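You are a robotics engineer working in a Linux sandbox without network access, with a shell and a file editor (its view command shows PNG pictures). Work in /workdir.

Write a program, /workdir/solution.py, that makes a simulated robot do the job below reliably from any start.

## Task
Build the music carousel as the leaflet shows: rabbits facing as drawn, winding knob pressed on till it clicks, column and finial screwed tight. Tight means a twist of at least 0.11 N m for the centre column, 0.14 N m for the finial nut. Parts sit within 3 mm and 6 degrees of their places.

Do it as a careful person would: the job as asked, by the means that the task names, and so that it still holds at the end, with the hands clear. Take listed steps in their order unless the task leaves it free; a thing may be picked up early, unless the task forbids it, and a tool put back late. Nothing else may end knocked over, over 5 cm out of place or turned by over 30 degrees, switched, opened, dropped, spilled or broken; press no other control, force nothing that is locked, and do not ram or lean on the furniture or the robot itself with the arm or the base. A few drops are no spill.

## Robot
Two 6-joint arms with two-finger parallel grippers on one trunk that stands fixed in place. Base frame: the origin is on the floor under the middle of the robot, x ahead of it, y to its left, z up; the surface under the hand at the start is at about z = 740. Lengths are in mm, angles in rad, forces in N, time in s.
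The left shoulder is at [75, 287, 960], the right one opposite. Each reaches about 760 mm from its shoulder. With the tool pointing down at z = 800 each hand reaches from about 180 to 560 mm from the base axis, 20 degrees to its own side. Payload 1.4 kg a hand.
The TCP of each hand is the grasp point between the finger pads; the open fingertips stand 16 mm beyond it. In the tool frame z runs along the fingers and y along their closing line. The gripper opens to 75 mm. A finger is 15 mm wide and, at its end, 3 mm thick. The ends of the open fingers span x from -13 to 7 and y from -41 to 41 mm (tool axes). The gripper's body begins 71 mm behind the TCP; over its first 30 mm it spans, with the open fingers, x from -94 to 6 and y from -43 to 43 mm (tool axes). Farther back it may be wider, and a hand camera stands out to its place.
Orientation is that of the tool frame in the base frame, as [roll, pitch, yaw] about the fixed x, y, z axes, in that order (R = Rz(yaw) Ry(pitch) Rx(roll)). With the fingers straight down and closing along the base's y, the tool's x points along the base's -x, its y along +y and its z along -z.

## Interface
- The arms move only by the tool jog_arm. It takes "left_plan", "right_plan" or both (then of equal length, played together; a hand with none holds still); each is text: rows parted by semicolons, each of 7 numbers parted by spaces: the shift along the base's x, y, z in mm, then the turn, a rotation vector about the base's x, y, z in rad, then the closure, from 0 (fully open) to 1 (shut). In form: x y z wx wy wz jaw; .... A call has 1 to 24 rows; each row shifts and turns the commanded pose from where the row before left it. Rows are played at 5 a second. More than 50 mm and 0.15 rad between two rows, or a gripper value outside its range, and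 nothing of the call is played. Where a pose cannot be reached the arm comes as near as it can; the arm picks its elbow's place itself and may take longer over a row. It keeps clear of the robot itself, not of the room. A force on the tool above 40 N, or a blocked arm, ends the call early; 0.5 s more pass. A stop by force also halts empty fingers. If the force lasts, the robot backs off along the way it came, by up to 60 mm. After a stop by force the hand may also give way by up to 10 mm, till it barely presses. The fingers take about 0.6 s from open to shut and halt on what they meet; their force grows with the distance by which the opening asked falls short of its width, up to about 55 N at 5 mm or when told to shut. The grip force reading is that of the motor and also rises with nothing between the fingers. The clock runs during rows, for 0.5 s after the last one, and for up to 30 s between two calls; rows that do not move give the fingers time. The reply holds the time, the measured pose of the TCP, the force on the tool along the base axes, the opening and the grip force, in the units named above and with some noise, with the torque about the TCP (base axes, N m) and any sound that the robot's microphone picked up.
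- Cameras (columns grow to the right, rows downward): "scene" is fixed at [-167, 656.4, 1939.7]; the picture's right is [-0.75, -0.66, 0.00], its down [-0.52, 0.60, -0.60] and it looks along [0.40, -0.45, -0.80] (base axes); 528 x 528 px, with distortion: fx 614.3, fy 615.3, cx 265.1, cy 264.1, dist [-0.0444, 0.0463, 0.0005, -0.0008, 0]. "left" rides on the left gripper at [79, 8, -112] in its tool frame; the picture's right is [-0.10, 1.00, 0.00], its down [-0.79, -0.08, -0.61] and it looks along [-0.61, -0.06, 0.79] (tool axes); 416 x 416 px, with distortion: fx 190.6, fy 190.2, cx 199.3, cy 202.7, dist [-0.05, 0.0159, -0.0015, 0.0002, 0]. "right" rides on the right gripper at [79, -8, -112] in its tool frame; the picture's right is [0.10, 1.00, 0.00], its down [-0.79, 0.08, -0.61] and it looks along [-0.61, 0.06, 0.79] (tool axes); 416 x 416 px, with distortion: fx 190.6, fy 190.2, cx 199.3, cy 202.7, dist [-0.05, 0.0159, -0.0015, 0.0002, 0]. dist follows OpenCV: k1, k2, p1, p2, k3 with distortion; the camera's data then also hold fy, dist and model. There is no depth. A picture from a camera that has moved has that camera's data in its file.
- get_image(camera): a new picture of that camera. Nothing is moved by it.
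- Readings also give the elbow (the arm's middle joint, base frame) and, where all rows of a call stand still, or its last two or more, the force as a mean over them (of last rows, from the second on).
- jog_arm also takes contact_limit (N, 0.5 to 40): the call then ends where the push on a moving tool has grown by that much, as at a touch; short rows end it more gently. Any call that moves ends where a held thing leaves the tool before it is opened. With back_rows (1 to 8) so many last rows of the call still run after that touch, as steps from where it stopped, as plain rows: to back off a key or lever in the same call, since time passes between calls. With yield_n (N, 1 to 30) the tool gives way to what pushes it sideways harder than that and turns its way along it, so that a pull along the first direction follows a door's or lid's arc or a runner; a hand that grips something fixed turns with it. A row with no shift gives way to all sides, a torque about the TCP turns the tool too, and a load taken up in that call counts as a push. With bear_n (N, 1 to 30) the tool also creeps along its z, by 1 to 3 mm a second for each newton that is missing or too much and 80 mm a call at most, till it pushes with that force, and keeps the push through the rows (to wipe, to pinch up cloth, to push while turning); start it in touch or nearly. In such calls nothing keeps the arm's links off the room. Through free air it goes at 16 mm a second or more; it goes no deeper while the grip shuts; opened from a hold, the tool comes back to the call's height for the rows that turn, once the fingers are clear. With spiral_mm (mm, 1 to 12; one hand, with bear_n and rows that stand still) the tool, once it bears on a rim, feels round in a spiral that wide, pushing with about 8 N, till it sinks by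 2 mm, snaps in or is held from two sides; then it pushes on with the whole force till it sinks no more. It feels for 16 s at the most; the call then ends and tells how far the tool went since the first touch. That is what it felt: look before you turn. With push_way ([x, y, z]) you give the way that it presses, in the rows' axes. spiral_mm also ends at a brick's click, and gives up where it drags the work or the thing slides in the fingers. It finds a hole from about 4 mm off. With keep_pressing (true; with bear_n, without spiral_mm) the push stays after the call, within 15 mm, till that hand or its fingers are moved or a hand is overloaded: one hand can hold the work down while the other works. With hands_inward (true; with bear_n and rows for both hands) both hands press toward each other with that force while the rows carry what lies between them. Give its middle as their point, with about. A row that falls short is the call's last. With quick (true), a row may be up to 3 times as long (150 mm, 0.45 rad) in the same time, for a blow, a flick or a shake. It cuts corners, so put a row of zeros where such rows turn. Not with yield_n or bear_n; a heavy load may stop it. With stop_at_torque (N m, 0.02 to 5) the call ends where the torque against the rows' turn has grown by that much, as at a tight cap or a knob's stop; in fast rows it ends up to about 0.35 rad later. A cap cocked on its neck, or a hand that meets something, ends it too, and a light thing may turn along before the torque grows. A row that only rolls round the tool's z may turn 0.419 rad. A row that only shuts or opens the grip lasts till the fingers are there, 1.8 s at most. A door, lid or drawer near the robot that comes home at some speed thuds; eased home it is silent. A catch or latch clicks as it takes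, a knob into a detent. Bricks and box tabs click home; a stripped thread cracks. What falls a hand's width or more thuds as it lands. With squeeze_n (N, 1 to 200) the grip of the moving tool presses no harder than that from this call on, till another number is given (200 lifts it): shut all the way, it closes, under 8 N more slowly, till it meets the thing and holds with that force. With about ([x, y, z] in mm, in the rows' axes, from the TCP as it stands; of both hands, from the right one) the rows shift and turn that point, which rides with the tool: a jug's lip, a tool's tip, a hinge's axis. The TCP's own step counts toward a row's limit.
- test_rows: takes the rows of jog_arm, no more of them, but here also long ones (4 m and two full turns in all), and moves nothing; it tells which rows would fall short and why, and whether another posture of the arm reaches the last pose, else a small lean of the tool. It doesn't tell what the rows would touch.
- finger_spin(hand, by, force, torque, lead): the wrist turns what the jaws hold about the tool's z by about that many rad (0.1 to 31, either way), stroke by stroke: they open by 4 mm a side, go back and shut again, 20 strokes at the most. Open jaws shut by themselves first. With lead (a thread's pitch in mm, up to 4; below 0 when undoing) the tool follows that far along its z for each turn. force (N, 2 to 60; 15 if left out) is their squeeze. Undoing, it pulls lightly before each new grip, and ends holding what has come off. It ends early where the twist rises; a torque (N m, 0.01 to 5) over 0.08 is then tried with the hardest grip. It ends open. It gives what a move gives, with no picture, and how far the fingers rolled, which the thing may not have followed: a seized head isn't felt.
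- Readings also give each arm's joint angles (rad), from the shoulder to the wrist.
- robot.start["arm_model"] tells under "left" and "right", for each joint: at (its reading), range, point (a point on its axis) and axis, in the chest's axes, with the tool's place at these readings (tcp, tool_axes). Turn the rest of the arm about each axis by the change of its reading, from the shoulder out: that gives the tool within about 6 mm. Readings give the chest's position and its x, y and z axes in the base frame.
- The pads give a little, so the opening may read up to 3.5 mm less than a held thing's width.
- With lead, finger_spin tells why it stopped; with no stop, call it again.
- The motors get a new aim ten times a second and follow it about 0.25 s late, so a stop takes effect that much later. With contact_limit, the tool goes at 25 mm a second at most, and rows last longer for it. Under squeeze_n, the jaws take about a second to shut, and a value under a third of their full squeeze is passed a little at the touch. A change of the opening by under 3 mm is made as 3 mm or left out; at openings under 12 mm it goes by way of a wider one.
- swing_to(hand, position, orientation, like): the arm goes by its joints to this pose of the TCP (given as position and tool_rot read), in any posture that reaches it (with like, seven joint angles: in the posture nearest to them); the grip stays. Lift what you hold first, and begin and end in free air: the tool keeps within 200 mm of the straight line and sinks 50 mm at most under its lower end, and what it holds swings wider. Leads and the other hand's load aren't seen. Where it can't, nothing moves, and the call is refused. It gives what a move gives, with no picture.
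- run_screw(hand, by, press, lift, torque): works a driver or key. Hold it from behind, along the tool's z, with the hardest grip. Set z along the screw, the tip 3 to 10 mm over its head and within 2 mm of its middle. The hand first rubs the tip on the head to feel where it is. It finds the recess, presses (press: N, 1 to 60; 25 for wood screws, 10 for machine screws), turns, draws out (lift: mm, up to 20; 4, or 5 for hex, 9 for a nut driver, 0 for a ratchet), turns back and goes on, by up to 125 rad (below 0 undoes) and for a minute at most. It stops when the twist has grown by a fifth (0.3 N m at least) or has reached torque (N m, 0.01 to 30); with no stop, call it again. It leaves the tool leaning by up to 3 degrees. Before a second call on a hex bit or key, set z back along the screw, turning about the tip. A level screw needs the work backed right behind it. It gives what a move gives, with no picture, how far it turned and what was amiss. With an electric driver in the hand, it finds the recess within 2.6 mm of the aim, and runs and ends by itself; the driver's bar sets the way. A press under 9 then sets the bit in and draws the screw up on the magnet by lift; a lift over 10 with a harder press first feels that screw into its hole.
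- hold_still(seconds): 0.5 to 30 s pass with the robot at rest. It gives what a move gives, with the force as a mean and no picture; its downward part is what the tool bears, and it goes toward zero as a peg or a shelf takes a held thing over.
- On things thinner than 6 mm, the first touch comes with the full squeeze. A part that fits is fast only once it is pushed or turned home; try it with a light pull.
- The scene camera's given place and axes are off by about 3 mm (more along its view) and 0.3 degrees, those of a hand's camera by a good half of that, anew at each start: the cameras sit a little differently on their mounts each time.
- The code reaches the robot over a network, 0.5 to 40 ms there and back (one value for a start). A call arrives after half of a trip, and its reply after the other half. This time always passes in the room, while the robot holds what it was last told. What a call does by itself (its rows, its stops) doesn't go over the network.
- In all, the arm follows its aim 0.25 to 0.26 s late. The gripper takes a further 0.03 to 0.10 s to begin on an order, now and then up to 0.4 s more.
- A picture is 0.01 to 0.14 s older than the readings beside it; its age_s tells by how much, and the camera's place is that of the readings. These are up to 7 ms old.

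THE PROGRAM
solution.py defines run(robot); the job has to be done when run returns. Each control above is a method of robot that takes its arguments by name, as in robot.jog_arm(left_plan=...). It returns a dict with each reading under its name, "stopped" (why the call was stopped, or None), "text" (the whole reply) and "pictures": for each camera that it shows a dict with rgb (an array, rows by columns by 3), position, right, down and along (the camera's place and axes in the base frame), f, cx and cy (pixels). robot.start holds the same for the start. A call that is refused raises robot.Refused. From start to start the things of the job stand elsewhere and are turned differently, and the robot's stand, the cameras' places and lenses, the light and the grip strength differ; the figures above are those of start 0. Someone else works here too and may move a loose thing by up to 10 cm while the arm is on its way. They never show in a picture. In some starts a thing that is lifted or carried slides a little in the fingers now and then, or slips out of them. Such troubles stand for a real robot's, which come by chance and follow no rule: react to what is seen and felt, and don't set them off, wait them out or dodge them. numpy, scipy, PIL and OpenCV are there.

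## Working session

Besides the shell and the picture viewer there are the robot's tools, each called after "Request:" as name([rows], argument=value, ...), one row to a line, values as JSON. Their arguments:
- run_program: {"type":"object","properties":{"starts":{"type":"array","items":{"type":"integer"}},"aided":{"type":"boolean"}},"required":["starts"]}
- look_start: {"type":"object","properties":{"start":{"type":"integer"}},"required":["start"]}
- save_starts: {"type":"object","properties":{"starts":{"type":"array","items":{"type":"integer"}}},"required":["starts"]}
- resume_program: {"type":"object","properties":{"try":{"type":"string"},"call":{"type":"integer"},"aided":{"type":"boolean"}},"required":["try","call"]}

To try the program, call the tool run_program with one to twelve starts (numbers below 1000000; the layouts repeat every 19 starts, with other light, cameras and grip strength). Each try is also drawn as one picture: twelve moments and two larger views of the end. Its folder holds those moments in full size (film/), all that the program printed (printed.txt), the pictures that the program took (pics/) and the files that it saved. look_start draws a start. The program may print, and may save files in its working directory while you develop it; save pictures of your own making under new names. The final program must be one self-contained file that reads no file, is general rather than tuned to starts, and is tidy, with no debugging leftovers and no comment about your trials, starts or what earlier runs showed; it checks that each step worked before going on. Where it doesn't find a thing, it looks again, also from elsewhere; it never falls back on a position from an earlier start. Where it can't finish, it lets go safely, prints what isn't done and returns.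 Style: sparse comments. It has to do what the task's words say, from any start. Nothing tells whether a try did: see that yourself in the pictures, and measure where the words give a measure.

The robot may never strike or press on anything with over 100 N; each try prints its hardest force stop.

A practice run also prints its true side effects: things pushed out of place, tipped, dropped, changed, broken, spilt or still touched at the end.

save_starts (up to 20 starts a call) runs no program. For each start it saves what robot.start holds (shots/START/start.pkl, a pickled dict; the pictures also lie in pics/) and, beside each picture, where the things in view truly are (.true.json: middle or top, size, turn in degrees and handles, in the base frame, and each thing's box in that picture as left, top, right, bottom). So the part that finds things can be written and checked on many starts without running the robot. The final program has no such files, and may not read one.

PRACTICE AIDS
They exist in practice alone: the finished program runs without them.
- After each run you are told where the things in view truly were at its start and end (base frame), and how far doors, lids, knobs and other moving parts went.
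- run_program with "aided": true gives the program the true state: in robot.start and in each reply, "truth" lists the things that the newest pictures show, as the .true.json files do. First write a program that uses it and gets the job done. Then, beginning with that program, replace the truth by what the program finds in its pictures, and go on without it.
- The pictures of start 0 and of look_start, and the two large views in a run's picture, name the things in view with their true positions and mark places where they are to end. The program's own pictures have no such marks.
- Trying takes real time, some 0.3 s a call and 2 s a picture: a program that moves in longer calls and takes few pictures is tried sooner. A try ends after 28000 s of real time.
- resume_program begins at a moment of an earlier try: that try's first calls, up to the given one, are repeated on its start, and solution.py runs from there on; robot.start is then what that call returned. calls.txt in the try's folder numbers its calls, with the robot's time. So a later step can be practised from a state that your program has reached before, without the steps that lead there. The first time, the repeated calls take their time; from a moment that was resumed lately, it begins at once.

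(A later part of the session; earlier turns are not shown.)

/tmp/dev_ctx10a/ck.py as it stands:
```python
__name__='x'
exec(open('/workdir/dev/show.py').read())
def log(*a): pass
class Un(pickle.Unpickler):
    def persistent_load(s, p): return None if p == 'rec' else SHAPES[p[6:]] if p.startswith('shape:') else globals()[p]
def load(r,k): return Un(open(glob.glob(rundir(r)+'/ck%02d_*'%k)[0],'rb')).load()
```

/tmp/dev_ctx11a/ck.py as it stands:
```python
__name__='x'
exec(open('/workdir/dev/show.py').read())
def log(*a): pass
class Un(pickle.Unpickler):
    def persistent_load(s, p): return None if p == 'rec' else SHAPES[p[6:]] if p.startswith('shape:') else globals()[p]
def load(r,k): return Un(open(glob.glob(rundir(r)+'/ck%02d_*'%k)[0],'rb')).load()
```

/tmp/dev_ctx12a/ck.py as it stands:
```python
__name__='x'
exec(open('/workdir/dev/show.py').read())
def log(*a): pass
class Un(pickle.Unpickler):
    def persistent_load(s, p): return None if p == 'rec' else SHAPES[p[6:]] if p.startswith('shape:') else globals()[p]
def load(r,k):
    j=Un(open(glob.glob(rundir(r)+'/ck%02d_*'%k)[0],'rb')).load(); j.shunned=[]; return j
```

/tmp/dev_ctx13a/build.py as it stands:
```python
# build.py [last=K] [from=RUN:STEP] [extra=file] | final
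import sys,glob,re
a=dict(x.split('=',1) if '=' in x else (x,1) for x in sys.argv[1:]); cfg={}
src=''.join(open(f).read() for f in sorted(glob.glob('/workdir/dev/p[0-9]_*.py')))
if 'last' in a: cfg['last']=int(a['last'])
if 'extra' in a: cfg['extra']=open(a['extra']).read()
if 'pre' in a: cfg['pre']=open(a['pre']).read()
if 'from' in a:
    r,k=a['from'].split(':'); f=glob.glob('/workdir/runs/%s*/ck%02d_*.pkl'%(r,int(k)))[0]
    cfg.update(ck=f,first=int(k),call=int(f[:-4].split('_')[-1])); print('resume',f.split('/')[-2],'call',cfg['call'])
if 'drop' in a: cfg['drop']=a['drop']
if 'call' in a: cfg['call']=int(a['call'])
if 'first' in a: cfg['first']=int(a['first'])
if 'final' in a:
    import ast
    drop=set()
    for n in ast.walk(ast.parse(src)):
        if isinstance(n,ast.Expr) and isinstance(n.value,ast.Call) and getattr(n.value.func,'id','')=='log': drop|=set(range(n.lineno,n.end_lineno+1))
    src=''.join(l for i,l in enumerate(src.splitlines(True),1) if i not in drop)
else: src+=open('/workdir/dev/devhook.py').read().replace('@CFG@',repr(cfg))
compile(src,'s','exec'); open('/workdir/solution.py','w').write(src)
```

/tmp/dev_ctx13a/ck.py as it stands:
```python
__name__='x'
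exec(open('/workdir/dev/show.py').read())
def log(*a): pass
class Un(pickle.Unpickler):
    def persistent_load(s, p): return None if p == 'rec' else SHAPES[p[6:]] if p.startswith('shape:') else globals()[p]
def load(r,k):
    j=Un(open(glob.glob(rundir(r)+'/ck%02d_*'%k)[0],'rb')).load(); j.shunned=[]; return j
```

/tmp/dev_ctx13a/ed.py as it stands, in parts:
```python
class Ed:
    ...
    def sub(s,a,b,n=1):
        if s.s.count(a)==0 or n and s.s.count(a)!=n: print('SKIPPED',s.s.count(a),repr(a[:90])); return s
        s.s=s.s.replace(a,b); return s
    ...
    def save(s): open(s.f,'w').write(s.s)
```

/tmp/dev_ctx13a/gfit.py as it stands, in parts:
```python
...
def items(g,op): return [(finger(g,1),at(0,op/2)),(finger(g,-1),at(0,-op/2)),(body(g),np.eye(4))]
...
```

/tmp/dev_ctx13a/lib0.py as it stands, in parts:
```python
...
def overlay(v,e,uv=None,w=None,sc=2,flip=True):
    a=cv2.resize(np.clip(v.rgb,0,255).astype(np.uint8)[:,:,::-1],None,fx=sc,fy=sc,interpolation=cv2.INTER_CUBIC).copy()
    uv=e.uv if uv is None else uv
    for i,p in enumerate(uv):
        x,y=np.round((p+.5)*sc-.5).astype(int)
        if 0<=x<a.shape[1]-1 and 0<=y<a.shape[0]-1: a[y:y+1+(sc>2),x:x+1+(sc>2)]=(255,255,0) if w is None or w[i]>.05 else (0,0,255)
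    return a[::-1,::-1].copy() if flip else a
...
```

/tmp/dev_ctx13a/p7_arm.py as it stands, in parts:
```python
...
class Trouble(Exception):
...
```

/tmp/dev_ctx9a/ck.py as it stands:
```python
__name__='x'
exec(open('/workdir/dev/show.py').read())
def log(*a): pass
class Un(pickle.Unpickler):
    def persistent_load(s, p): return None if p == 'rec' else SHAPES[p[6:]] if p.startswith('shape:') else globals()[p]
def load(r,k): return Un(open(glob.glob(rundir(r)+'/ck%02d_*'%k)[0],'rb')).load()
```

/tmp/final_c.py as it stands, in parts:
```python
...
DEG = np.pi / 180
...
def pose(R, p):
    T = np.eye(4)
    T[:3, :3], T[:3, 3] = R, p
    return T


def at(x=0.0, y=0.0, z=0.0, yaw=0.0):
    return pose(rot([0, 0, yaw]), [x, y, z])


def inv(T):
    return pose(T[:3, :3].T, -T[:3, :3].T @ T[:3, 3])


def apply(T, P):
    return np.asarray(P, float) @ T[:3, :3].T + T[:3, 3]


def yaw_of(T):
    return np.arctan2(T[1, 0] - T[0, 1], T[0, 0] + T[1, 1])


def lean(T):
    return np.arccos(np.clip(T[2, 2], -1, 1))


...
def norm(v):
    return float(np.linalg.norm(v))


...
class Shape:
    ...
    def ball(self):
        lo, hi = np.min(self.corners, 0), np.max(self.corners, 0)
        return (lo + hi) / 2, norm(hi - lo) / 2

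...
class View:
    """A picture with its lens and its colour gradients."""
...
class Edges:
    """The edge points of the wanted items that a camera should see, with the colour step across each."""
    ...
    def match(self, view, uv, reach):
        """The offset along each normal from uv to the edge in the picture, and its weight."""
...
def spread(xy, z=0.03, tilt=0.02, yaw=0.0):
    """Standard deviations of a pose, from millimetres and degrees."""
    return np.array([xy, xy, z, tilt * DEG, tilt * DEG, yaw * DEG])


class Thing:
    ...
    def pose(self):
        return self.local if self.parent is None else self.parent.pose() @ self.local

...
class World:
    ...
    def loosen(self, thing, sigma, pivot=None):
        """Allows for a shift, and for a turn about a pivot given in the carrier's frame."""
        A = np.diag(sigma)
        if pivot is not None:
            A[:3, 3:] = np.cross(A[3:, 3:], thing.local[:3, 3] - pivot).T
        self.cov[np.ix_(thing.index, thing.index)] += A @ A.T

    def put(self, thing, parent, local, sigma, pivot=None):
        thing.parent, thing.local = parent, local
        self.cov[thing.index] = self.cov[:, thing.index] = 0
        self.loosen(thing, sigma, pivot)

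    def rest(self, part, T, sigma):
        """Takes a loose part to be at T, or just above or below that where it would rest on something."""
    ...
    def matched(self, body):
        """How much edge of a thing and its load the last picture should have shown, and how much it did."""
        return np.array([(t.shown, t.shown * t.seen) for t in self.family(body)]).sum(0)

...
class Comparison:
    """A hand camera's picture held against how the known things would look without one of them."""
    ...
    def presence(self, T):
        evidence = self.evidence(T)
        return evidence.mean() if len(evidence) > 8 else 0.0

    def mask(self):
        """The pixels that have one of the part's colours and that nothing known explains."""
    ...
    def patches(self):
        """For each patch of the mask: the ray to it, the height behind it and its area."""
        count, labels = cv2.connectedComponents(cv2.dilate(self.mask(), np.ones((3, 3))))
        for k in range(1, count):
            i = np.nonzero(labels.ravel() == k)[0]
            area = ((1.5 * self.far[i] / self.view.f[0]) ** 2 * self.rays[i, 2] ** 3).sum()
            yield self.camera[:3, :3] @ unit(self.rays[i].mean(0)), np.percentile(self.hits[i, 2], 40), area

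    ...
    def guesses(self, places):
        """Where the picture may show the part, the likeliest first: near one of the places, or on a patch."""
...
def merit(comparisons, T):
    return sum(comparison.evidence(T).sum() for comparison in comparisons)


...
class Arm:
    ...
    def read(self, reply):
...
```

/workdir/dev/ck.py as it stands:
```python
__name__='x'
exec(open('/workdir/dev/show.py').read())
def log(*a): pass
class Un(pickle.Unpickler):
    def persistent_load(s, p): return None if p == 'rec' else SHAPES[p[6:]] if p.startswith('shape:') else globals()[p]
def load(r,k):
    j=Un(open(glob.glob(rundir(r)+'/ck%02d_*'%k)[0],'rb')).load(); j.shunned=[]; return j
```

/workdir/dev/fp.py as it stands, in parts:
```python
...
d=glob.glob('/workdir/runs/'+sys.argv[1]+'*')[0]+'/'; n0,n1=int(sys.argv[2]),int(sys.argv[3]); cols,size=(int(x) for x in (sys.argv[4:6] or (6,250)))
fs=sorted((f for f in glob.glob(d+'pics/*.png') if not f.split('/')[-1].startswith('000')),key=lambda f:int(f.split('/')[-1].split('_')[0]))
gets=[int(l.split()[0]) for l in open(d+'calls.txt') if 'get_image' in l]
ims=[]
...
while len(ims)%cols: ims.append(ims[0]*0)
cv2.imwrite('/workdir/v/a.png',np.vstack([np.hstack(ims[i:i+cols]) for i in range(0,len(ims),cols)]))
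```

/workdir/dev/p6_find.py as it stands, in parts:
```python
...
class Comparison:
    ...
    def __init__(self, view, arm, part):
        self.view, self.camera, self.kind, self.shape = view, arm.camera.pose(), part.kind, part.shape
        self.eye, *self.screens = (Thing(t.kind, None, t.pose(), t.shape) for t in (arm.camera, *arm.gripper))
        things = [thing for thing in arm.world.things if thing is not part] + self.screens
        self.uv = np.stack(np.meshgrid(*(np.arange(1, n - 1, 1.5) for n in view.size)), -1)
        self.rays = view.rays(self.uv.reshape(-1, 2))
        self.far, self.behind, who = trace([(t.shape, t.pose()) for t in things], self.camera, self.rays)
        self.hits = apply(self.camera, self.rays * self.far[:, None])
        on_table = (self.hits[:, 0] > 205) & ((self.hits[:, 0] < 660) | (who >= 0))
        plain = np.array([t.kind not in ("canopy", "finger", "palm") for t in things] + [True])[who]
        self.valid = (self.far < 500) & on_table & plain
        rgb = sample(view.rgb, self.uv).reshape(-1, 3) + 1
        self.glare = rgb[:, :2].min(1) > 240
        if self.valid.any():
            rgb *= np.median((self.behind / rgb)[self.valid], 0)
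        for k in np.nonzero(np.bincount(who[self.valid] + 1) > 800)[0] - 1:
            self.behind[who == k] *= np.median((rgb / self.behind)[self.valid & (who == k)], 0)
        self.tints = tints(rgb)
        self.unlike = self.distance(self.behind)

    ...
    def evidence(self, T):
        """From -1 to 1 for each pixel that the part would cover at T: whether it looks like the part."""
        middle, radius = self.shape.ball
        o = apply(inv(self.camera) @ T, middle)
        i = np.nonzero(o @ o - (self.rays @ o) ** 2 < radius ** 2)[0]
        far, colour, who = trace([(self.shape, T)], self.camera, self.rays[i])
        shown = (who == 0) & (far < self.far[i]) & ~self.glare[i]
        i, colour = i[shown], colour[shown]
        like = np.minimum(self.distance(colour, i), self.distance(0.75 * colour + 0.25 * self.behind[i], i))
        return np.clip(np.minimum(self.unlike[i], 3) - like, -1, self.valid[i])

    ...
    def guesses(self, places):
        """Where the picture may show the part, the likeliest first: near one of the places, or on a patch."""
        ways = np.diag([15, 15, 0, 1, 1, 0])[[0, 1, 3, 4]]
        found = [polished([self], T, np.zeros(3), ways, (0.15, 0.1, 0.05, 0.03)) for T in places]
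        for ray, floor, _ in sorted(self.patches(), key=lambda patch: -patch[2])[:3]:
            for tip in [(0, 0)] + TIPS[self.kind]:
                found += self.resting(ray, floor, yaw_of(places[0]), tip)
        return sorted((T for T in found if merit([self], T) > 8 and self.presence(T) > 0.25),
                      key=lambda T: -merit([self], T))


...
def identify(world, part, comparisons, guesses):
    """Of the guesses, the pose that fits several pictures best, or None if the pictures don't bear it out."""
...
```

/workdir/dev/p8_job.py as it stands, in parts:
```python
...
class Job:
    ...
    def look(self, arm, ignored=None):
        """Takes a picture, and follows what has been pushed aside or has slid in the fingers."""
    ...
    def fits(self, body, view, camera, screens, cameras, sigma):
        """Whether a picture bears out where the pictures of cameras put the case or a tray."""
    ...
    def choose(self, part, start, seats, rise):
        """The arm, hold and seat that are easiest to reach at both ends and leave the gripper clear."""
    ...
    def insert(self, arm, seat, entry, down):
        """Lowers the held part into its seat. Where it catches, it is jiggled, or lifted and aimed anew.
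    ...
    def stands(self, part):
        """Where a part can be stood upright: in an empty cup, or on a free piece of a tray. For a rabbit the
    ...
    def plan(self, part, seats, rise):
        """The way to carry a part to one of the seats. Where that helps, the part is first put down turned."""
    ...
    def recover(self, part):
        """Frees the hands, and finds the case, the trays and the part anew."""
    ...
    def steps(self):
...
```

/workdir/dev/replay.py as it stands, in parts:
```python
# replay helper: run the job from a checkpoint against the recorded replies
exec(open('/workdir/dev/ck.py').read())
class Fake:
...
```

```bash
cd /workdir && cat > dev/r176.py <<'EOF'
exec(open('/workdir/dev/ck.py').read())
d='/workdir/runs/039_start176/'
fs=sorted((f for f in glob.glob(d+'pics/*.png') if not f.split('/')[-1].startswith('000')),key=lambda f:int(f.split('/')[-1].split('_')[0]))
gets=[int(l.split()[0]) for l in open(d+'calls.txt') if 'get_image' in l]
F=dict(zip(gets,fs))
def pic(n): return dict(json.load(open(F[n][:-4]+'.json')),rgb=cv2.imread(F[n])[...,::-1].copy())
class R:
    start=pickle.load(open('/workdir/shots/176/start.pkl','rb'))
    def get_image(s,camera): return dict(pictures={camera:pic(s.n)})
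r=R(); j=Job(r); W=j.world
for k,(step,part,*pl) in enumerate(j.steps()):
    if 1<=k<=11: W.put(part,pl[0],pl[1],spread(0.5,0.4,0.5,2.5))
rab=j.parts['rabbit'][2]; W.put(rab,None,at(),np.zeros(6))
v=View(pic(592))
for b in j.bodies: print(b.kind,j.fits(b,v,j.scene,(),[(v,j.scene.pose())],spread(10,yaw=3)),b.pose()[:3,3],yaw_of(b.pose())/DEG)
arm=j.arms[1]; r.n=594; print(F[594])
for n in (594,596,598,600,604,606,608,587,589,585):
    r.n=n; arm.look(calibrate=n<600); print(n,[(b.kind,W.matched(b).round()) for b in j.bodies])
C={}
for n in (585,587,589,594,602):
    r.n=n; C[n]=Comparison(arm.look(ignored=rab),arm,rab)
places=[j.parts['deck'][0].pose()@at(83,-63,14)]
if __name__=='x':
  for n,c in C.items():
    ps=sorted(c.patches(),key=lambda p:-p[2])[:6]; eye=c.camera[:3,3]
    print(n,[((eye+ray*(fl-eye[2])/ray[2]).round(),round(a)) for ray,fl,a in ps])
    print('   ',[(apply(T,rab.shape.ball[0]).round(),round(lean(T)/DEG),round(merit([c],T)),round(c.presence(T),2)) for T in c.guesses(places)[:4]])
  ims=[]
  for n,c in C.items():
    a=cv2.resize(c.view.rgb[...,::-1].astype(np.uint8),c.uv.shape[1::-1]); b=a.copy(); b[c.mask()>0]=(0,0,255); b[c.glare.reshape(b.shape[:2])]=(255,0,0); b[~c.valid.reshape(b.shape[:2])]//=2
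    ims.append(np.vstack([a[::-1,::-1],b[::-1,::-1]]))
  cv2.imwrite('/workdir/v/a.png',np.hstack(ims))
EOF
python dev/r176.py
```

```text
case True [359.83  -4.89 740.  ] -99.06802278091968
base tray True [504.34 346.36 740.  ] -93.84648774632032
top tray False [  0.   0. 740.] 0.0
/workdir/runs/039_start176/pics/644_right.png
594 [('case', array([556., 406.])), ('base tray', array([35., 35.])), ('top tray', array([448.,   0.]))]
596 [('case', array([184., 148.])), ('base tray', array([13., 13.])), ('top tray', array([84.,  0.]))]
598 [('case', array([370., 279.])), ('base tray', array([76., 68.])), ('top tray', array([0., 0.]))]
600 [('case', array([228., 136.])), ('base tray', array([0., 0.])), ('top tray', array([0., 0.]))]
604 [('case', array([162., 124.])), ('base tray', array([0., 0.])), ('top tray', array([121.,   0.]))]
606 [('case', array([679., 473.])), ('base tray', array([148., 131.])), ('top tray', array([0., 0.]))]
608 [('case', array([605., 380.])), ('base tray', array([0., 0.])), ('top tray', array([0., 0.]))]
587 [('case', array([515., 371.])), ('base tray', array([23., 16.])), ('top tray', array([441.,   0.]))]
589 [('case', array([502., 369.])), ('base tray', array([146., 138.])), ('top tray', array([184.,   0.]))]
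585 [('case', array([455., 352.])), ('base tray', array([137., 126.])), ('top tray', array([360.,   1.]))]
585 [(array([ 422., -193.,  740.]), 10166), (array([ 272., -126.,  740.]), 9953), (array([220., -65., 740.]), 936), (array([312.,  -9., 812.]), 935), (array([316., -66., 788.]), 288), (array([ 300., -143.,  740.]), 227)]
    [(array([ 401., -211.,  757.]), 103, 335, np.float64(0.65)), (array([ 401., -211.,  759.]), 103, 328, np.float64(0.63)), (array([ 431., -206.,  747.]), 95, 257, np.float64(0.41)), (array([ 431., -205.,  747.]), 95, 256, np.float64(0.41))]
587 [(array([ 436., -224.,  740.]), 20262), (array([ 259., -106.,  740.]), 16058), (array([336., -33., 806.]), 4398), (array([382., 210., 745.]), 839), (array([ 214., -205.,  740.]), 100), (array([ 393., -114.,  740.]), 92)]
    [(array([ 408., -216.,  757.]), 103, 158, np.float64(0.55)), (array([ 426., -217.,  757.]), 103, 152, np.float64(0.55)), (array([ 420., -217.,  747.]), 95, 150, np.float64(0.57)), (array([ 420., -217.,  757.]), 103, 149, np.float64(0.52))]
589 [(array([ 397., -338.,  740.]), 7875), (array([ 440., -159.,  740.]), 1698), (array([212., -50., 740.]), 445), (array([351., -34., 831.]), 291), (array([309., -22., 831.]), 280), (array([348., -16., 844.]), 254)]
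    [(array([ 395., -332.,  759.]), 103, 101, np.float64(0.58)), (array([ 384., -321.,  757.]), 103, 100, np.float64(0.56)), (array([ 384., -321.,  757.]), 103, 100, np.float64(0.56)), (array([ 388., -323.,  757.]), 103, 99, np.float64(0.56))]
594 [(array([ 439., -234.,  740.]), 23486), (array([ 259., -113.,  740.]), 17788), (array([341., -29., 808.]), 4968), (array([371., 208., 745.]), 529), (array([ 395., -111.,  740.]), 365)]
    [(array([ 430., -248.,  759.]), 103, 129, np.float64(0.47)), (array([ 427., -248.,  757.]), 103, 127, np.float64(0.46)), (array([ 414., -242.,  759.]), 103, 121, np.float64(0.44)), (array([ 435., -218.,  747.]), 95, 114, np.float64(0.53))]
602 [(array([ 439., -234.,  740.]), 23447), (array([ 263., -114.,  740.]), 18681), (array([349., -19., 812.]), 4012), (array([320., -71., 805.]), 946), (array([373., 208., 745.]), 578), (array([305., -32., 806.]), 113)]
    [(array([ 426., -248.,  759.]), 103, 127, np.float64(0.45)), (array([ 415., -244.,  757.]), 103, 125, np.float64(0.45)), (array([ 439., -219.,  747.]), 95, 116, np.float64(0.53)), (array([ 437., -219.,  747.]), 95, 116, np.float64(0.53))]
```

View /workdir/v/a.png

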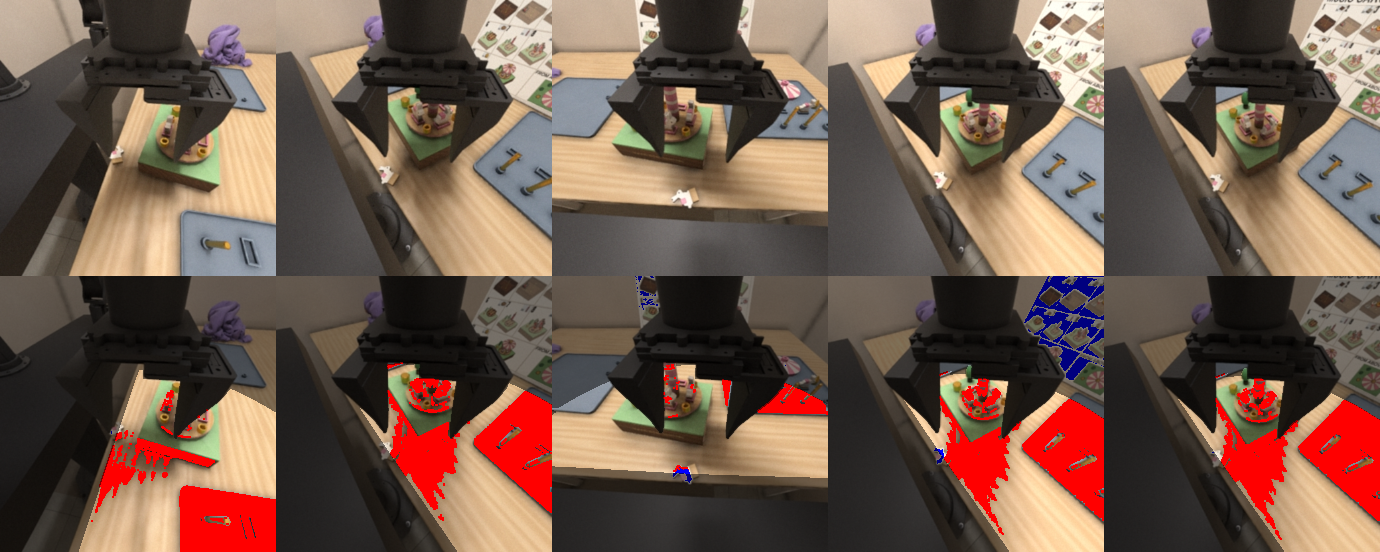

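```bash
cd /workdir && python - <<'EOF'
s=open('dev/r176.py').read()
s=s.replace("r=R(); j=Job(r); W=j.world\n","r=R(); j=Job(r); W=j.world\nv=View(pic(min(F)))\nfor b in j.bodies: print(b.kind,j.fits(b,v,j.scene,(),[(v,j.scene.pose())],spread(10,yaw=3)),b.pose()[:3,3])\n")
s=s.replace("for b in j.bodies: print(b.kind,j.fits(b,v,j.scene,(),[(v,j.scene.pose())],spread(10,yaw=3)),b.pose()[:3,3],yaw","W.loosen(j.bodies[2],spread(3,yaw=1))\nfor b in j.bodies[:1]: print(b.kind,j.fits(b,v,j.scene,(),[(v,j.scene.pose())],spread(10,yaw=3)),b.pose()[:3,3],yaw")
open('dev/r176.py','w').write(s)
EOF
python dev/r176.py | sed 's/array//g; s/np.float64//g'
```

```text
case True [563.34  11.95 740.  ]
base tray True [502.26 341.81 740.  ]
top tray True [ 508.3  -313.54  740.  ]
case True [357.1   -8.88 740.  ] -99.10249858613447
/workdir/runs/039_start176/pics/644_right.png
594 [('case', ([556., 405.])), ('base tray', ([34., 33.])), ('top tray', ([280., 265.]))]
596 [('case', ([184., 147.])), ('base tray', ([13., 13.])), ('top tray', ([857., 744.]))]
598 [('case', ([369., 281.])), ('base tray', ([77., 68.])), ('top tray', ([621., 546.]))]
600 [('case', ([229., 134.])), ('base tray', ([0., 0.])), ('top tray', ([475., 428.]))]
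604 [('case', ([163., 118.])), ('base tray', ([0., 0.])), ('top tray', ([578., 485.]))]
606 [('case', ([684., 473.])), ('base tray', ([146., 131.])), ('top tray', ([570., 501.]))]
608 [('case', ([593., 368.])), ('base tray', ([0., 0.])), ('top tray', ([265., 228.]))]
587 [('case', ([506., 359.])), ('base tray', ([23., 17.])), ('top tray', ([247., 235.]))]
589 [('case', ([505., 373.])), ('base tray', ([147., 137.])), ('top tray', ([288., 258.]))]
585 [('case', ([452., 352.])), ('base tray', ([144., 128.])), ('top tray', ([139., 123.]))]
585 [(([330.,  61., 807.]), 367), (([ 402., -196.,  771.]), 285), (([206., -46., 740.]), 251), (([207., -73., 740.]), 232), (([322.,  10., 816.]), 167), (([307., -37., 806.]), 125)]
    [(([339.,  64., 814.]), 95, 22, (0.48)), (([337.,  66., 814.]), 95, 21, (0.48)), (([338.,  65., 814.]), 95, 21, (0.43)), (([332.,  65., 814.]), 95, 19, (0.37))]
587 [(([283.,  23., 761.]), 784), (([ 431., -199.,  752.]), 656), (([349.,  85., 789.]), 497), (([ 418., -260.,  757.]), 444), (([209., -46., 740.]), 405), (([319.,   3., 816.]), 307)]
    [(([ 402., -198.,  769.]), 103, 45, (0.58)), (([ 402., -198.,  769.]), 103, 44, (0.54)), (([ 400., -199.,  774.]), 0, 33, (0.37)), (([ 409., -199.,  771.]), 103, 31, (0.39))]
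589 [(([ 445., -350.,  745.]), 784), (([ 443., -414.,  749.]), 761), (([213., -50., 740.]), 576), (([360., -67., 816.]), 186), (([389.,   1., 816.]), 103), (([345., -35., 828.]), 88)]
    [(([ 399., -367.,  771.]), 0, 26, (0.4)), (([ 413., -326.,  767.]), 0, 8, (0.37))]
594 [(([ 430., -198.,  750.]), 639), (([ 423., -262.,  757.]), 545), (([347.,  83., 789.]), 487), (([210., -45., 740.]), 453), (([315., -45., 806.]), 235), (([317.,  -3., 820.]), 225)]
    [(([ 400., -255.,  779.]), 0, 38, (0.34)), (([ 400., -199.,  772.]), 0, 37, (0.59)), (([ 400., -198.,  772.]), 0, 35, (0.51)), (([ 403., -199.,  767.]), 103, 35, (0.6))]
602 [(([ 431., -199.,  749.]), 616), (([ 422., -262.,  757.]), 544), (([209., -47., 740.]), 441), (([346.,  84., 789.]), 385), (([280.,   8., 759.]), 342), (([318.,   1., 816.]), 258)]
    [(([ 401., -256.,  774.]), 103, 42, (0.4)), (([ 400., -255.,  779.]), 0, 39, (0.36)), (([ 406., -258.,  774.]), 103, 36, (0.35)), (([ 404., -257.,  774.]), 103, 35, (0.34))]
```

View /workdir/v/a.png

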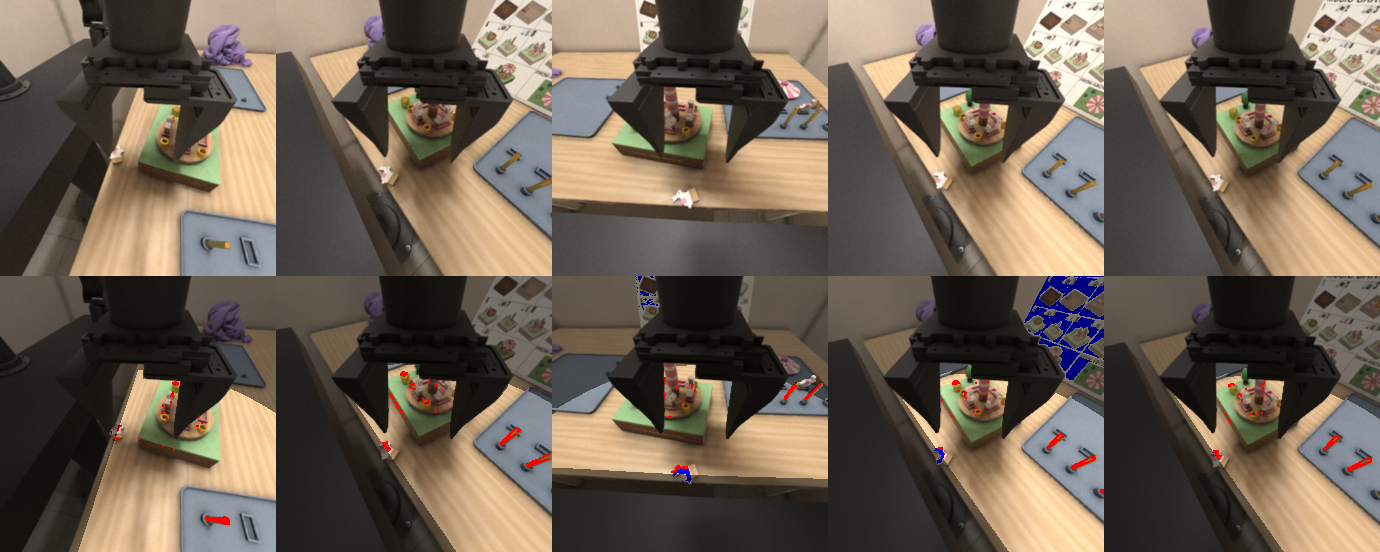

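```bash
cd /workdir && cat > dev/r176b.py <<'EOF'
exec(open('/workdir/dev/r176.py').read().split('C={}')[0])
print([(p.kind,round(p.shown),round(p.seen,2)) for p in j.parts['pole']])
deck=j.parts['deck'][0]; ims=[]
arm.opening=23
for f,s in zip(arm.fingers,(-1,1)): f.local=at(0,s*11.5)
for n in (569,572,576,579):
    r.n=n; W.loosen(j.case,spread(3,yaw=2)); v=arm.look(); T=inv(deck.pose())@arm.pose()
    print(n,W.matched(j.case).round(),'pads',apply(T,[-1.5,0,10]),'tool z',T[:3,2],'tool y',T[:3,1])
    items=[(t.shape,t.pose()) for t in W.things+arm.gripper]
    e=Edges(v,arm.camera.pose(),items,range(len(items)),3); off,w=e.match(v,e.uv,2)
    a=overlay(v,e,w=w*(np.abs(off)<1.1),sc=3.5,flip=True); ims.append(a[560:1260,450:1000])
cv2.imwrite('/workdir/v/a.png',np.hstack([ims[0],ims[2],ims[3]]))
EOF
python dev/r176b.py | tail -5
```

```text
[('pole', 37, np.float64(0.9)), ('pole', 0, np.float64(0.0)), ('pole', 0, np.float64(0.0)), ('pole', 0, np.float64(0.0))]
569 [1151.  849.] pads [ 92.46 -63.1   46.74] tool z [-0.66 -0.39 -0.64] tool y [-0.52  0.86  0.01]
572 [1149.  845.] pads [ 89.75 -60.44  38.86] tool z [-0.67 -0.38 -0.63] tool y [-0.51  0.86  0.02]
576 [1146.  856.] pads [ 88.46 -60.23  41.55] tool z [-0.68 -0.38 -0.63] tool y [-0.51  0.86  0.02]
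579 [1199.  855.] pads [ 90.45 -60.56  19.75] tool z [-0.66 -0.38 -0.65] tool y [-0.51  0.86  0.01]
```

View /workdir/v/a.png

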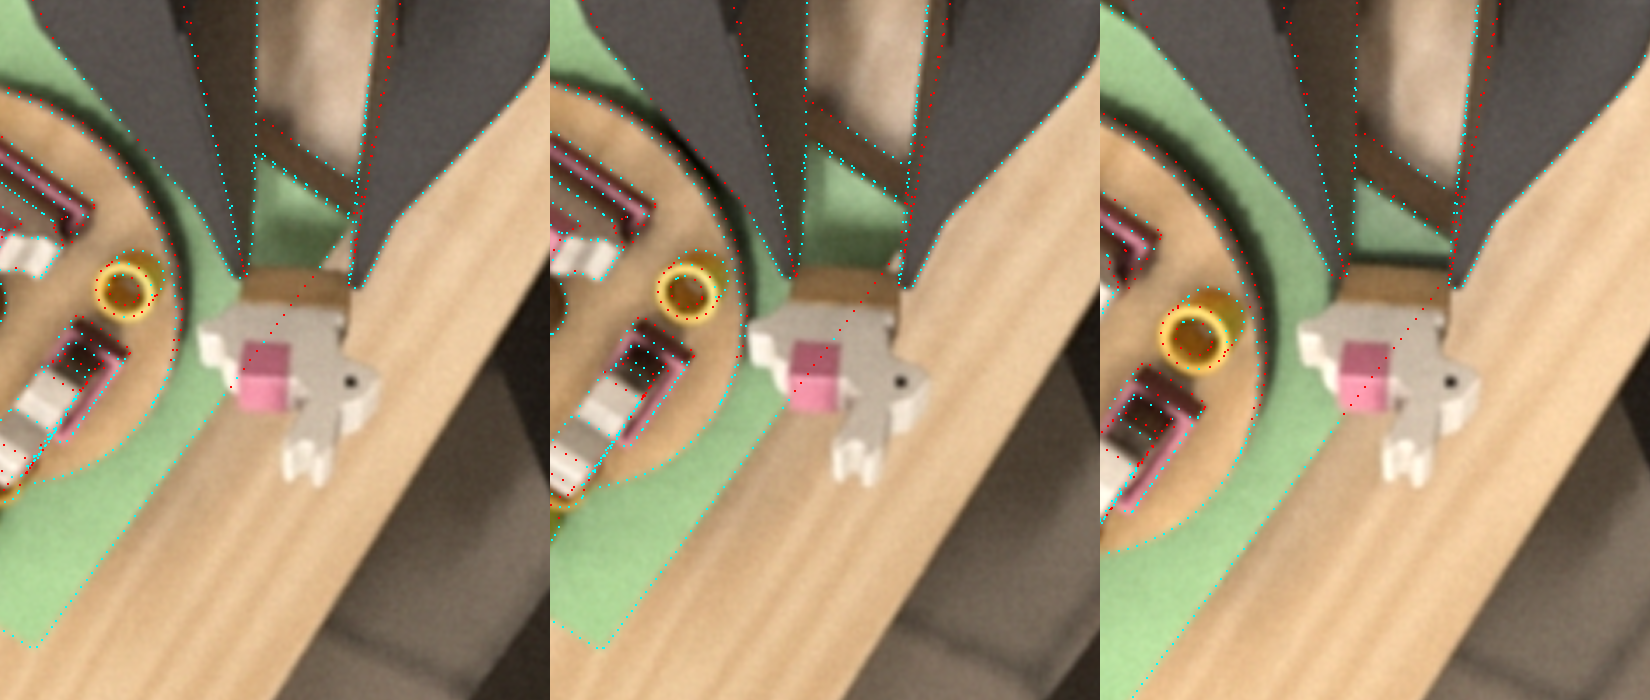

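```bash
cd /workdir && cp -r dev /tmp/dev_ctx14a && cat dev/ed.py && head -30 dev/idt.py && head -30 dev/sk.py && python - <<'EOF'
import sys; sys.path.insert(0,'dev')
from ed import Ed
e=Ed('p6_find.py')
e.sub("(self.hits[:, 0] > 205)","(self.hits[:, 0] > 199)")
e.sub('("canopy", "finger", "palm")','("canopy", "pole", "finger", "palm")')
e.sub("self.glare = rgb[:, :2].min(1) > 240","self.glare, self.white = rgb[:, :2].min(1) > 240, rgb.min(1) > 225")
e.sub("""        shown = (who == 0) & (far < self.far[i]) & ~self.glare[i]
""","""        shown = (who == 0) & (far < self.far[i]) & (~self.glare[i] | self.white[i] & (colour[:, 2] > 125))
""")
e.sub("key=lambda patch: -patch[2])[:3]","key=lambda patch: -patch[2])[:5]")
e.save()
EOF
python dev/r176.py | sed 's/array//g; s/np.float64//g' | tail -10
```

```text
class Ed:
    def __init__(s,f): s.f='/workdir/dev/'+f; s.s=open(s.f).read()
    def sub(s,a,b,n=1):
        if s.s.count(a)==0 or n and s.s.count(a)!=n: print('SKIPPED',s.s.count(a),repr(a[:90])); return s
        s.s=s.s.replace(a,b); return s
    def between(s,a,b,new):
        i=s.s.find(a); j=s.s.find(b,i+1)
        if i<0 or j<0: print('SKIPPED',repr(a[:60]),repr(b[:60])); return s
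        s.s=s.s[:i]+new+s.s[j:]; return s
    def save(s): open(s.f,'w').write(s.s)
# idt.py RUN[:n,n] ... : sighted() replayed on the recorded views, against the truth.  V=1 verbose, K=kind filter
__name__='x'
exec(open('/workdir/dev/show.py').read())
import re,types
from multiprocessing import Pool
V=os.environ.get('V'); OUT=[]
def log(*a): OUT.append(' '.join(str(round(float(x),1)) if isinstance(x,(float,np.floating)) else str(x) for x in a))
def episodes(d):
    calls={c[0]:c for c in stream(d+'/calls.pkl') if c[1]=='get_image'}; obs={}
    for o in stream(d+'/obs.pkl'):
        if o[0] in calls and o[1] in calls[o[0]][3]['pictures']: obs.setdefault(o[0],o)
    pics=sorted(obs); E=[]
    for l in open(d+'/log.txt'):
        m=re.match(r'\[(\d+) \d+s\] sighted (\w+( gear)?) (.*)',l)
        if m:
            i=pics.index(int(m[1])); ns=pics[i-3:i+1]
            E.append((d[-11:],m[2],re.sub(r'np.float64|array|\.\d+|[()]','',m[4]),[(calls[n],obs[n]) for n in ns]))
    return E
def compare(call,o,k):
    _,hand,_,cam,st,_=o; w=World()
    for kd,T,_,_ in st['things']: w.enrol(Thing(kd,None,T),np.zeros(6))
    g=gripper(hand,st['arms'][hand]); arm=types.SimpleNamespace(world=w,camera=Thing('camera',None,cam),gripper=[Thing('finger',None,T,s) for s,T in g])
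    return Comparison(View(picture(call[3]['pictures'][hand])),arm,w.things[k]),w
def which(kind,rec):
    a,b=rec[0][1][4]['things'],rec[1][1][4]['things']; tool=rec[2][1][4]['arms'][rec[2][1][1]]['tool']@at(-50)
    return min([i for i,t in enumerate(b) if t[0]==kind],key=lambda i:norm(apply(b[i][1],SHAPES[kind].ball[0])[:2]-tool[:2,3]))
def case(a):
    name,kind,old,rec=a; OUT.clear(); t0=time.time(); k=which(kind,rec)
    cs=[compare(*r,k) for r in rec[1:]]; w=cs[-1][1]; cs=[c for c,_ in cs]; part=w.things[k]
    first=part.pose(); mid=part.shape.ball[0]; spot=apply(first,mid); G=[first]
# sk.py RUN kind n n ... : what the search makes of pictures in which the part is hidden in the model
__name__='x'
exec(open('/workdir/dev/show.py').read())
def log(*a): pass
d=rundir(sys.argv[1]); kind=sys.argv[2]; want=[int(x) for x in sys.argv[3:]]
calls={c[0]:c for c in stream(d+'/calls.pkl') if c[0] in want}; obs={o[0]:o for o in list(stream(d+'/obs.pkl'))[::-1] if o[0] in want}; want=[n for n in want if n in obs and any(k==kind and T[2,3]<100 for k,T,_,_ in obs[n][4]['things'])]; ims=[]
for n in want:
    _,hand,before,cam,st,dt=obs[n]; v=View(picture(calls[n][3]['pictures'][hand]))
    things=[Thing(k,None,T) for k,T,_,_ in st['things']]+[Thing('finger',None,T,s) for s,T in gripper(hand,st['arms'][hand])]
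    part=[t for t in things if t.kind==kind and t.local[2,3]<100][0]
    t0=time.time(); C=Comparison(v,cam,things,part)
    print(n,'patches',[(round(f),round(a)) for r,f,a in sorted(C.patches(),key=lambda p:-p[2])][:8])
    for score,T in C.guesses([at(400,0,0)],kind in SIDE_HOLDS)[:4]:
        print('    %.0f'%score,apply(T,part.shape.ball[0]).round(),'lean %.0f'%(lean(T)/DEG),'n',len(C.evidence(T)),'mean %.2f'%C.evidence(T).mean())
    print('    %.1fs'%(time.time()-t0))
    a=cv2.resize(v.rgb[...,::-1].astype(np.uint8),None,fx=1.2,fy=1.2); m=cv2.resize(C.mask(),a.shape[1::-1],interpolation=0)
    a[(cv2.dilate(m,np.ones((3,3)))>m)]=(0,0,255); ims.append(a[::-1,::-1].copy())
cv2.imwrite('/workdir/v/a.png',tile(ims,4))
585 [(([203., -57., 740.]), 762), (([330.,  61., 807.]), 367), (([322.,  10., 816.]), 167), (([307., -37., 806.]), 125), (([319., -17., 813.]), 124), (([376., -55., 806.]), 112)]
    [(([205., -60., 747.]), 95, 45, (0.26)), (([204., -61., 747.]), 95, 44, (0.25)), (([204., -61., 747.]), 95, 43, (0.25)), (([314., -40., 825.]), 103, 40, (0.34))]
587 [(([283.,  23., 761.]), 784), (([207., -45., 740.]), 584), (([349.,  85., 789.]), 497), (([319.,   3., 816.]), 307), (([314., -47., 810.]), 224), (([343., -20., 830.]), 107)]
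    [(([204., -59., 747.]), 95, 78, (0.3)), (([316., -23., 833.]), 103, 61, (0.47)), (([316., -21., 833.]), 103, 60, (0.48)), (([315., -20., 835.]), 103, 56, (0.46))]
589 [(([210., -50., 740.]), 758), (([360., -67., 816.]), 186), (([389.,   1., 816.]), 103), (([345., -35., 828.]), 88), (([385., -32., 812.]), 87), (([292., -26., 801.]), 85)]
    [(([206., -58., 757.]), 103, 83, (0.35)), (([209., -52., 757.]), 103, 68, (0.35)), (([207., -54., 757.]), 103, 66, (0.28)), (([210., -52., 759.]), 103, 50, (0.26))]
594 [(([207., -45., 740.]), 658), (([347.,  83., 789.]), 487), (([319.,   7., 814.]), 383), (([315., -45., 806.]), 235), (([281.,  15., 760.]), 192), (([400.,  49., 789.]), 170)]
    [(([313., -21., 831.]), 103, 50, (0.46)), (([314., -17., 831.]), 103, 50, (0.48)), (([318., -15., 834.]), 103, 49, (0.48)), (([316., -16., 834.]), 103, 48, (0.5))]
602 [(([207., -46., 740.]), 622), (([346.,  84., 789.]), 385), (([280.,   8., 759.]), 342), (([318.,   1., 816.]), 258), (([350., -35., 855.]), 168), (([354.,  26., 806.]), 104)]
    [(([204., -60., 747.]), 95, 59, (0.26)), (([203., -59., 747.]), 95, 58, (0.26)), (([317., -18., 836.]), 103, 56, (0.53)), (([319., -15., 836.]), 103, 52, (0.47))]
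```

```bash
cd /workdir && python - <<'EOF'
import sys; sys.path.insert(0,'dev')
from ed import Ed
e=Ed('p6_find.py')
e.sub('("canopy", "pole", "finger", "palm")','(part.kind, "canopy", "pole", "finger", "palm")')
e.save()
EOF
cat > dev/r176c.py <<'EOF'
exec(open('/workdir/dev/r176.py').read().split("if __name__=='x'")[0])
mid=rab.shape.ball[0]
for n,c in C.items(): print(n,[(apply(T,mid).round(),round(lean(T)/DEG),round(merit([c],T)),round(float(c.presence(T)),2)) for T in c.guesses(places)[:4]])
cs=[C[n] for n in (585,587,589)]
G=[T for c in cs for T in c.guesses(places) if norm(apply(T,mid)-[205,-59,747])<45]
def log(*a): print(*a)
T=identify(W,rab,cs,G); print(T is not None and (apply(T,mid),T[:3,:3]))
if T is not None:
    W.rest(rab,T,spread(1,1,1,2)); st=j.stands(rab); t0=time.time(); w=j.choose(rab,rab.pose(),st,30); print('direct',w.cost)
    j.put_by=lambda p,w: print('put by',w.cost,w.arm.hand,w.seat.pose()[:3,3])
    try: j.plan(rab,st,30)
    except Trouble as t: print(t)
    print(time.time()-t0)
EOF
python dev/r176c.py | sed 's/array//g; s/np.float64//g' | tail -n +16; sed -n 30,60p dev/idt.py
```

```text
585 [(([205., -60., 747.]), 95, 45, 0.26), (([204., -61., 747.]), 95, 43, 0.25), (([204., -61., 747.]), 95, 43, 0.25), (([314., -40., 825.]), 103, 38, 0.32)]
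587 [(([204., -59., 747.]), 95, 77, 0.3), (([339., -19., 837.]), 95, 52, 0.46), (([341., -20., 837.]), 95, 52, 0.47), (([329., -27., 849.]), 103, 51, 0.47)]
589 [(([206., -58., 757.]), 103, 83, 0.35), (([209., -52., 757.]), 103, 68, 0.35), (([207., -54., 757.]), 103, 66, 0.28), (([210., -52., 759.]), 103, 50, 0.26)]
594 [(([206., -58., 762.]), 0, 24, 0.26), (([206., -60., 762.]), 0, 22, 0.25), (([293.,   6., 767.]), 95, 9, 0.52), (([292.,  22., 767.]), 95, 8, 0.31)]
602 [(([204., -60., 747.]), 95, 58, 0.26), (([204., -60., 747.]), 95, 58, 0.26), (([206., -58., 762.]), 0, 33, 0.32), (([206., -58., 762.]), 0, 33, 0.31)]
  guess [203. -58. 745.] 88 22 194.4130481768266 370.06001250489373 [0.95 0.93 0.85] [0.73 0.61 0.62]
  guess [205. -57. 740.] 87 -46 193.29626415070558 208.40467390861275 [0.7  0.88 0.89] [0.35 0.44 0.48]
  guess [207. -55. 757.] 27 -84 102.6646743055499 -40.28247923922113 [0.31 0.54 0.43] [0.29 0.18 0.08]
  guess [210. -57. 742.] 85 -6 55.778576143750556 -15.584612433201258 [0.35 0.26 0.35] [0.43 0.16 0.12]
  guess [211. -55. 750.] 104 -156 26.328104912071375 -84.94323704180769 [0.17 0.08 0.4 ] [0.29 0.1  0.23]
  guess [208. -58. 748.] 21 -108 90.1404082427427 -25.792000612415876 [0.08 0.78 0.39] [0.09 0.24 0.09]
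(([203.24, -58.31, 745.11]), ([[ 0.93, -0.01, -0.38],
       [ 0.38,  0.03,  0.93],
       [ 0.  , -1.  ,  0.03]]))
direct inf
put by 13.88681656118855 left [425.89 271.32 750.35]
there is no way to carry the rabbit
44.413044929504395
    first=part.pose(); mid=part.shape.ball[0]; spot=apply(first,mid); G=[first]
    G+=[T for c in cs for T in c.guesses([first]) if norm(apply(T,mid)-spot)<45]
    T=identify(w,part,cs,G); tr=[t for c,_ in rec for t in c[3].get('truth') or [] if kind in t['name']]
    tr=min(tr,key=lambda t:norm(np.array(t['centre'])-spot),default=None)
    ref=[(np.array(t['centre']),apply(U,SHAPES[kd].ball[0])) for t in rec[-1][0][3].get('truth') or [] for kd,U,s,_ in rec[-1][1][4]['things'] if kd!=kind and kd in t['name'] and s>0.4 and kd in('pole','tree','rabbit','small gear','finial','knob','canopy','column','deck')]
    ref=[b-a for a,b in ref if norm(b-a)<9]; bias=np.median(ref,0)*[1,1,0] if ref else 0
    return '%s %s %d old %s | new %s | true %s %.0fs'%(name,kind,rec[-1][0][0],' '.join(old.split()),T is not None and 'err %s lean %.0f yaw %.0f xz %.1f'%((apply(T,mid)-bias-(tr['centre'] if tr else 0)).round(1),lean(T)/DEG,yaw_of(T)/DEG,T[2,0]),tr and (np.int64(tr['centre']).tolist(),tr['tilt'],tr['yaw']),time.time()-t0)+('\n'+'\n'.join(OUT) if V else '')
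if not os.environ.get('LIB'):
    J=[]
    for r in sys.argv[1:]:
        r,_,ns=r.partition(':')
        J+=[e for e in episodes(rundir(r)) if (not ns or str(e[3][-1][0][0]) in ns.split(',')) and e[1] in os.environ.get('K',e[1])]
    import __main__; __main__.case=case; case.__module__='__main__'
    with Pool(2) as p:
        for r in p.imap(case,J): print(r,flush=True)
```

```bash
cd /workdir && nproc && sed -n '/def attempt/,/def withdraw/p' dev/p8_job.py && grep -n "can't be found" dev/p*.py && grep -n "class Trouble" -A3 dev/p7_arm.py; timeout 560 python dev/idt.py 031_start120 031_start121 031_start122 033_start135 035_start153 035_start156 035_start168 038_start175 2>&1 | sed 's/| true None//' | cut -c1-170
```

```text
2
    def attempt(self, step, part, *place):
        for tries in range(8):
            try:
                if tries:
                    self.recover(part)
                return step(part, *place)
            except Exception:
                log("TROUBLE", sys.exc_info()[1], "" if sys.exc_info()[0] is Trouble else traceback.format_exc())
                if tries == 7:
                    raise

    def withdraw(self):
dev/p8_job.py:248:        raise Trouble(f"the {body.kind} can't be found")
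dev/p8_job.py:753:        raise Trouble(f"the {part.kind} can't be found")
15:class Trouble(Exception):
16-    pass
17-
18-
31_start120 rabbit 463 old [ 437, -212, 750], 90 | new err [ 437.7 -212.8  750.1] lean 90 yaw -7 xz 0.0  38s
31_start120 rabbit 508 old [ 515, -211, 749], 89 | new err [ 515.9 -211.8  749.9] lean 89 yaw -158 xz -0.0  38s
31_start120 rabbit 614 old [320, -92, 811], 3 | new err [320.7 -92.5 811.7] lean 3 yaw -156 xz -0.1  28s
31_start121 rabbit 398 old [ 465, -259, 768], 1 | new err [ 465.4 -259.9  767.8] lean 1 yaw -88 xz -0.0  31s
31_start122 deck 111 old False | new err [529.3 -60.  785.5] lean 20 yaw -86 xz 0.3  90s
31_start122 deck 149 old False | new err [531.9 -65.2 785.4] lean 20 yaw -87 xz 0.3  78s
31_start122 deck 172 old False | new False  87s
31_start122 deck 189 old False | new err [528.7 -47.9 781.6] lean 17 yaw -94 xz 0.3  82s
31_start122 deck 201 old False | new err [543.  -37.  769.6] lean 11 yaw -170 xz 0.1  45s
31_start122 deck 214 old False | new False  46s
31_start122 deck 247 old False | new err [528.3 -45.6 781. ] lean 16 yaw -93 xz 0.3  67s
31_start122 deck 262 old [575, -29, 759], 5 | new err [529.6 -45.2 780.2] lean 16 yaw -92 xz 0.3  61s
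31_start122 deck 276 old [549, -32, 772], 7 | new err [529.4 -43.1 779.8] lean 16 yaw -92 xz 0.3  59s
31_start122 deck 290 old [535, -27, 771], 15 | new err [526.5 -44.2 780.7] lean 16 yaw -93 xz 0.3  73s
31_start122 tree 335 old [ 479, -125, 756], 91 | new err [ 479.8 -125.4  756.1] lean 91 yaw 2 xz -0.1  9s
31_start122 tree 362 old [367, -92, 755], 86 | new err [367.2 -93.  755.7] lean 86 yaw -1 xz -0.1  8s
31_start122 tree 387 old [ 379, -142, 757], 106 | new err [ 379.4 -142.8  757.5] lean 107 yaw -166 xz 0.1  12s
31_start122 tree 418 old [367 , -95. , 756], 91 | new err [367.4 -95.  755.9] lean 91 yaw 33 xz -0.1  7s
31_start122 tree 466 old [ 476, -104, 769 ], 12 | new err [ 477.  -104.8  769.9] lean 13 yaw 124 xz 0.0  9s
31_start122 rabbit 771 old [359, -96, 768. ], 0 | new err [360.  -96.4 768. ] lean 0 yaw -2 xz -0.0  21s
31_start122 rabbit 835 old [361 , -96 , 768], 1 | new err [361.6 -96.3 768.3] lean 2 yaw 118 xz 0.0  18s
33_start135 column 257 old [ 418, -447, 793], 24 | new err [ 419.  -447.7  793.2] lean 24 yaw 7 xz -0.0  18s
33_start135 canopy 594 old [ 597 , -369, 762], 0 | new err [ 597.2 -369.1  762.5] lean 0 yaw -85 xz 0.0  10s
35_start153 pole 547 old [ 401, -264, 779], 6 | new err [ 401.5 -264.1  779.1] lean 6 yaw -63 xz -0.0  7s
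```

```bash
cd /workdir && python - <<'EOF'
import sys; sys.path.insert(0,'dev')
from ed import Ed
e=Ed('p7_arm.py')
e.sub("class Trouble(Exception):\n    pass\n","class Trouble(Exception):\n    pass\n\n\nclass Lost(Trouble):\n    pass\n")
e.save()
e=Ed('p8_job.py')
e.sub('''raise Trouble(f"the {part.kind} can't be found")''','''raise Lost(f"the {part.kind} can't be found")''')
e.sub("""        for tries in range(8):
            try:
                if tries:
                    self.recover(part)
                return step(part, *place)
            except Exception:
                log("TROUBLE", sys.exc_info()[1], "" if sys.exc_info()[0] is Trouble else traceback.format_exc())
                if tries == 7:
""","""        searches = 0
        for tries in range(8):
            try:
                if tries:
                    self.recover(part)
                return step(part, *place)
            except Exception as trouble:
                log("TROUBLE", trouble, "" if isinstance(trouble, Trouble) else traceback.format_exc())
                searches += isinstance(trouble, Lost)
                if tries == 7 or searches == 3:
""")
e.save()
EOF
python dev/build.py last=13 drop=rabbit && sed -i 's/searches == 3/searches == 1/' solution.py
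```

```text
(no output)
```

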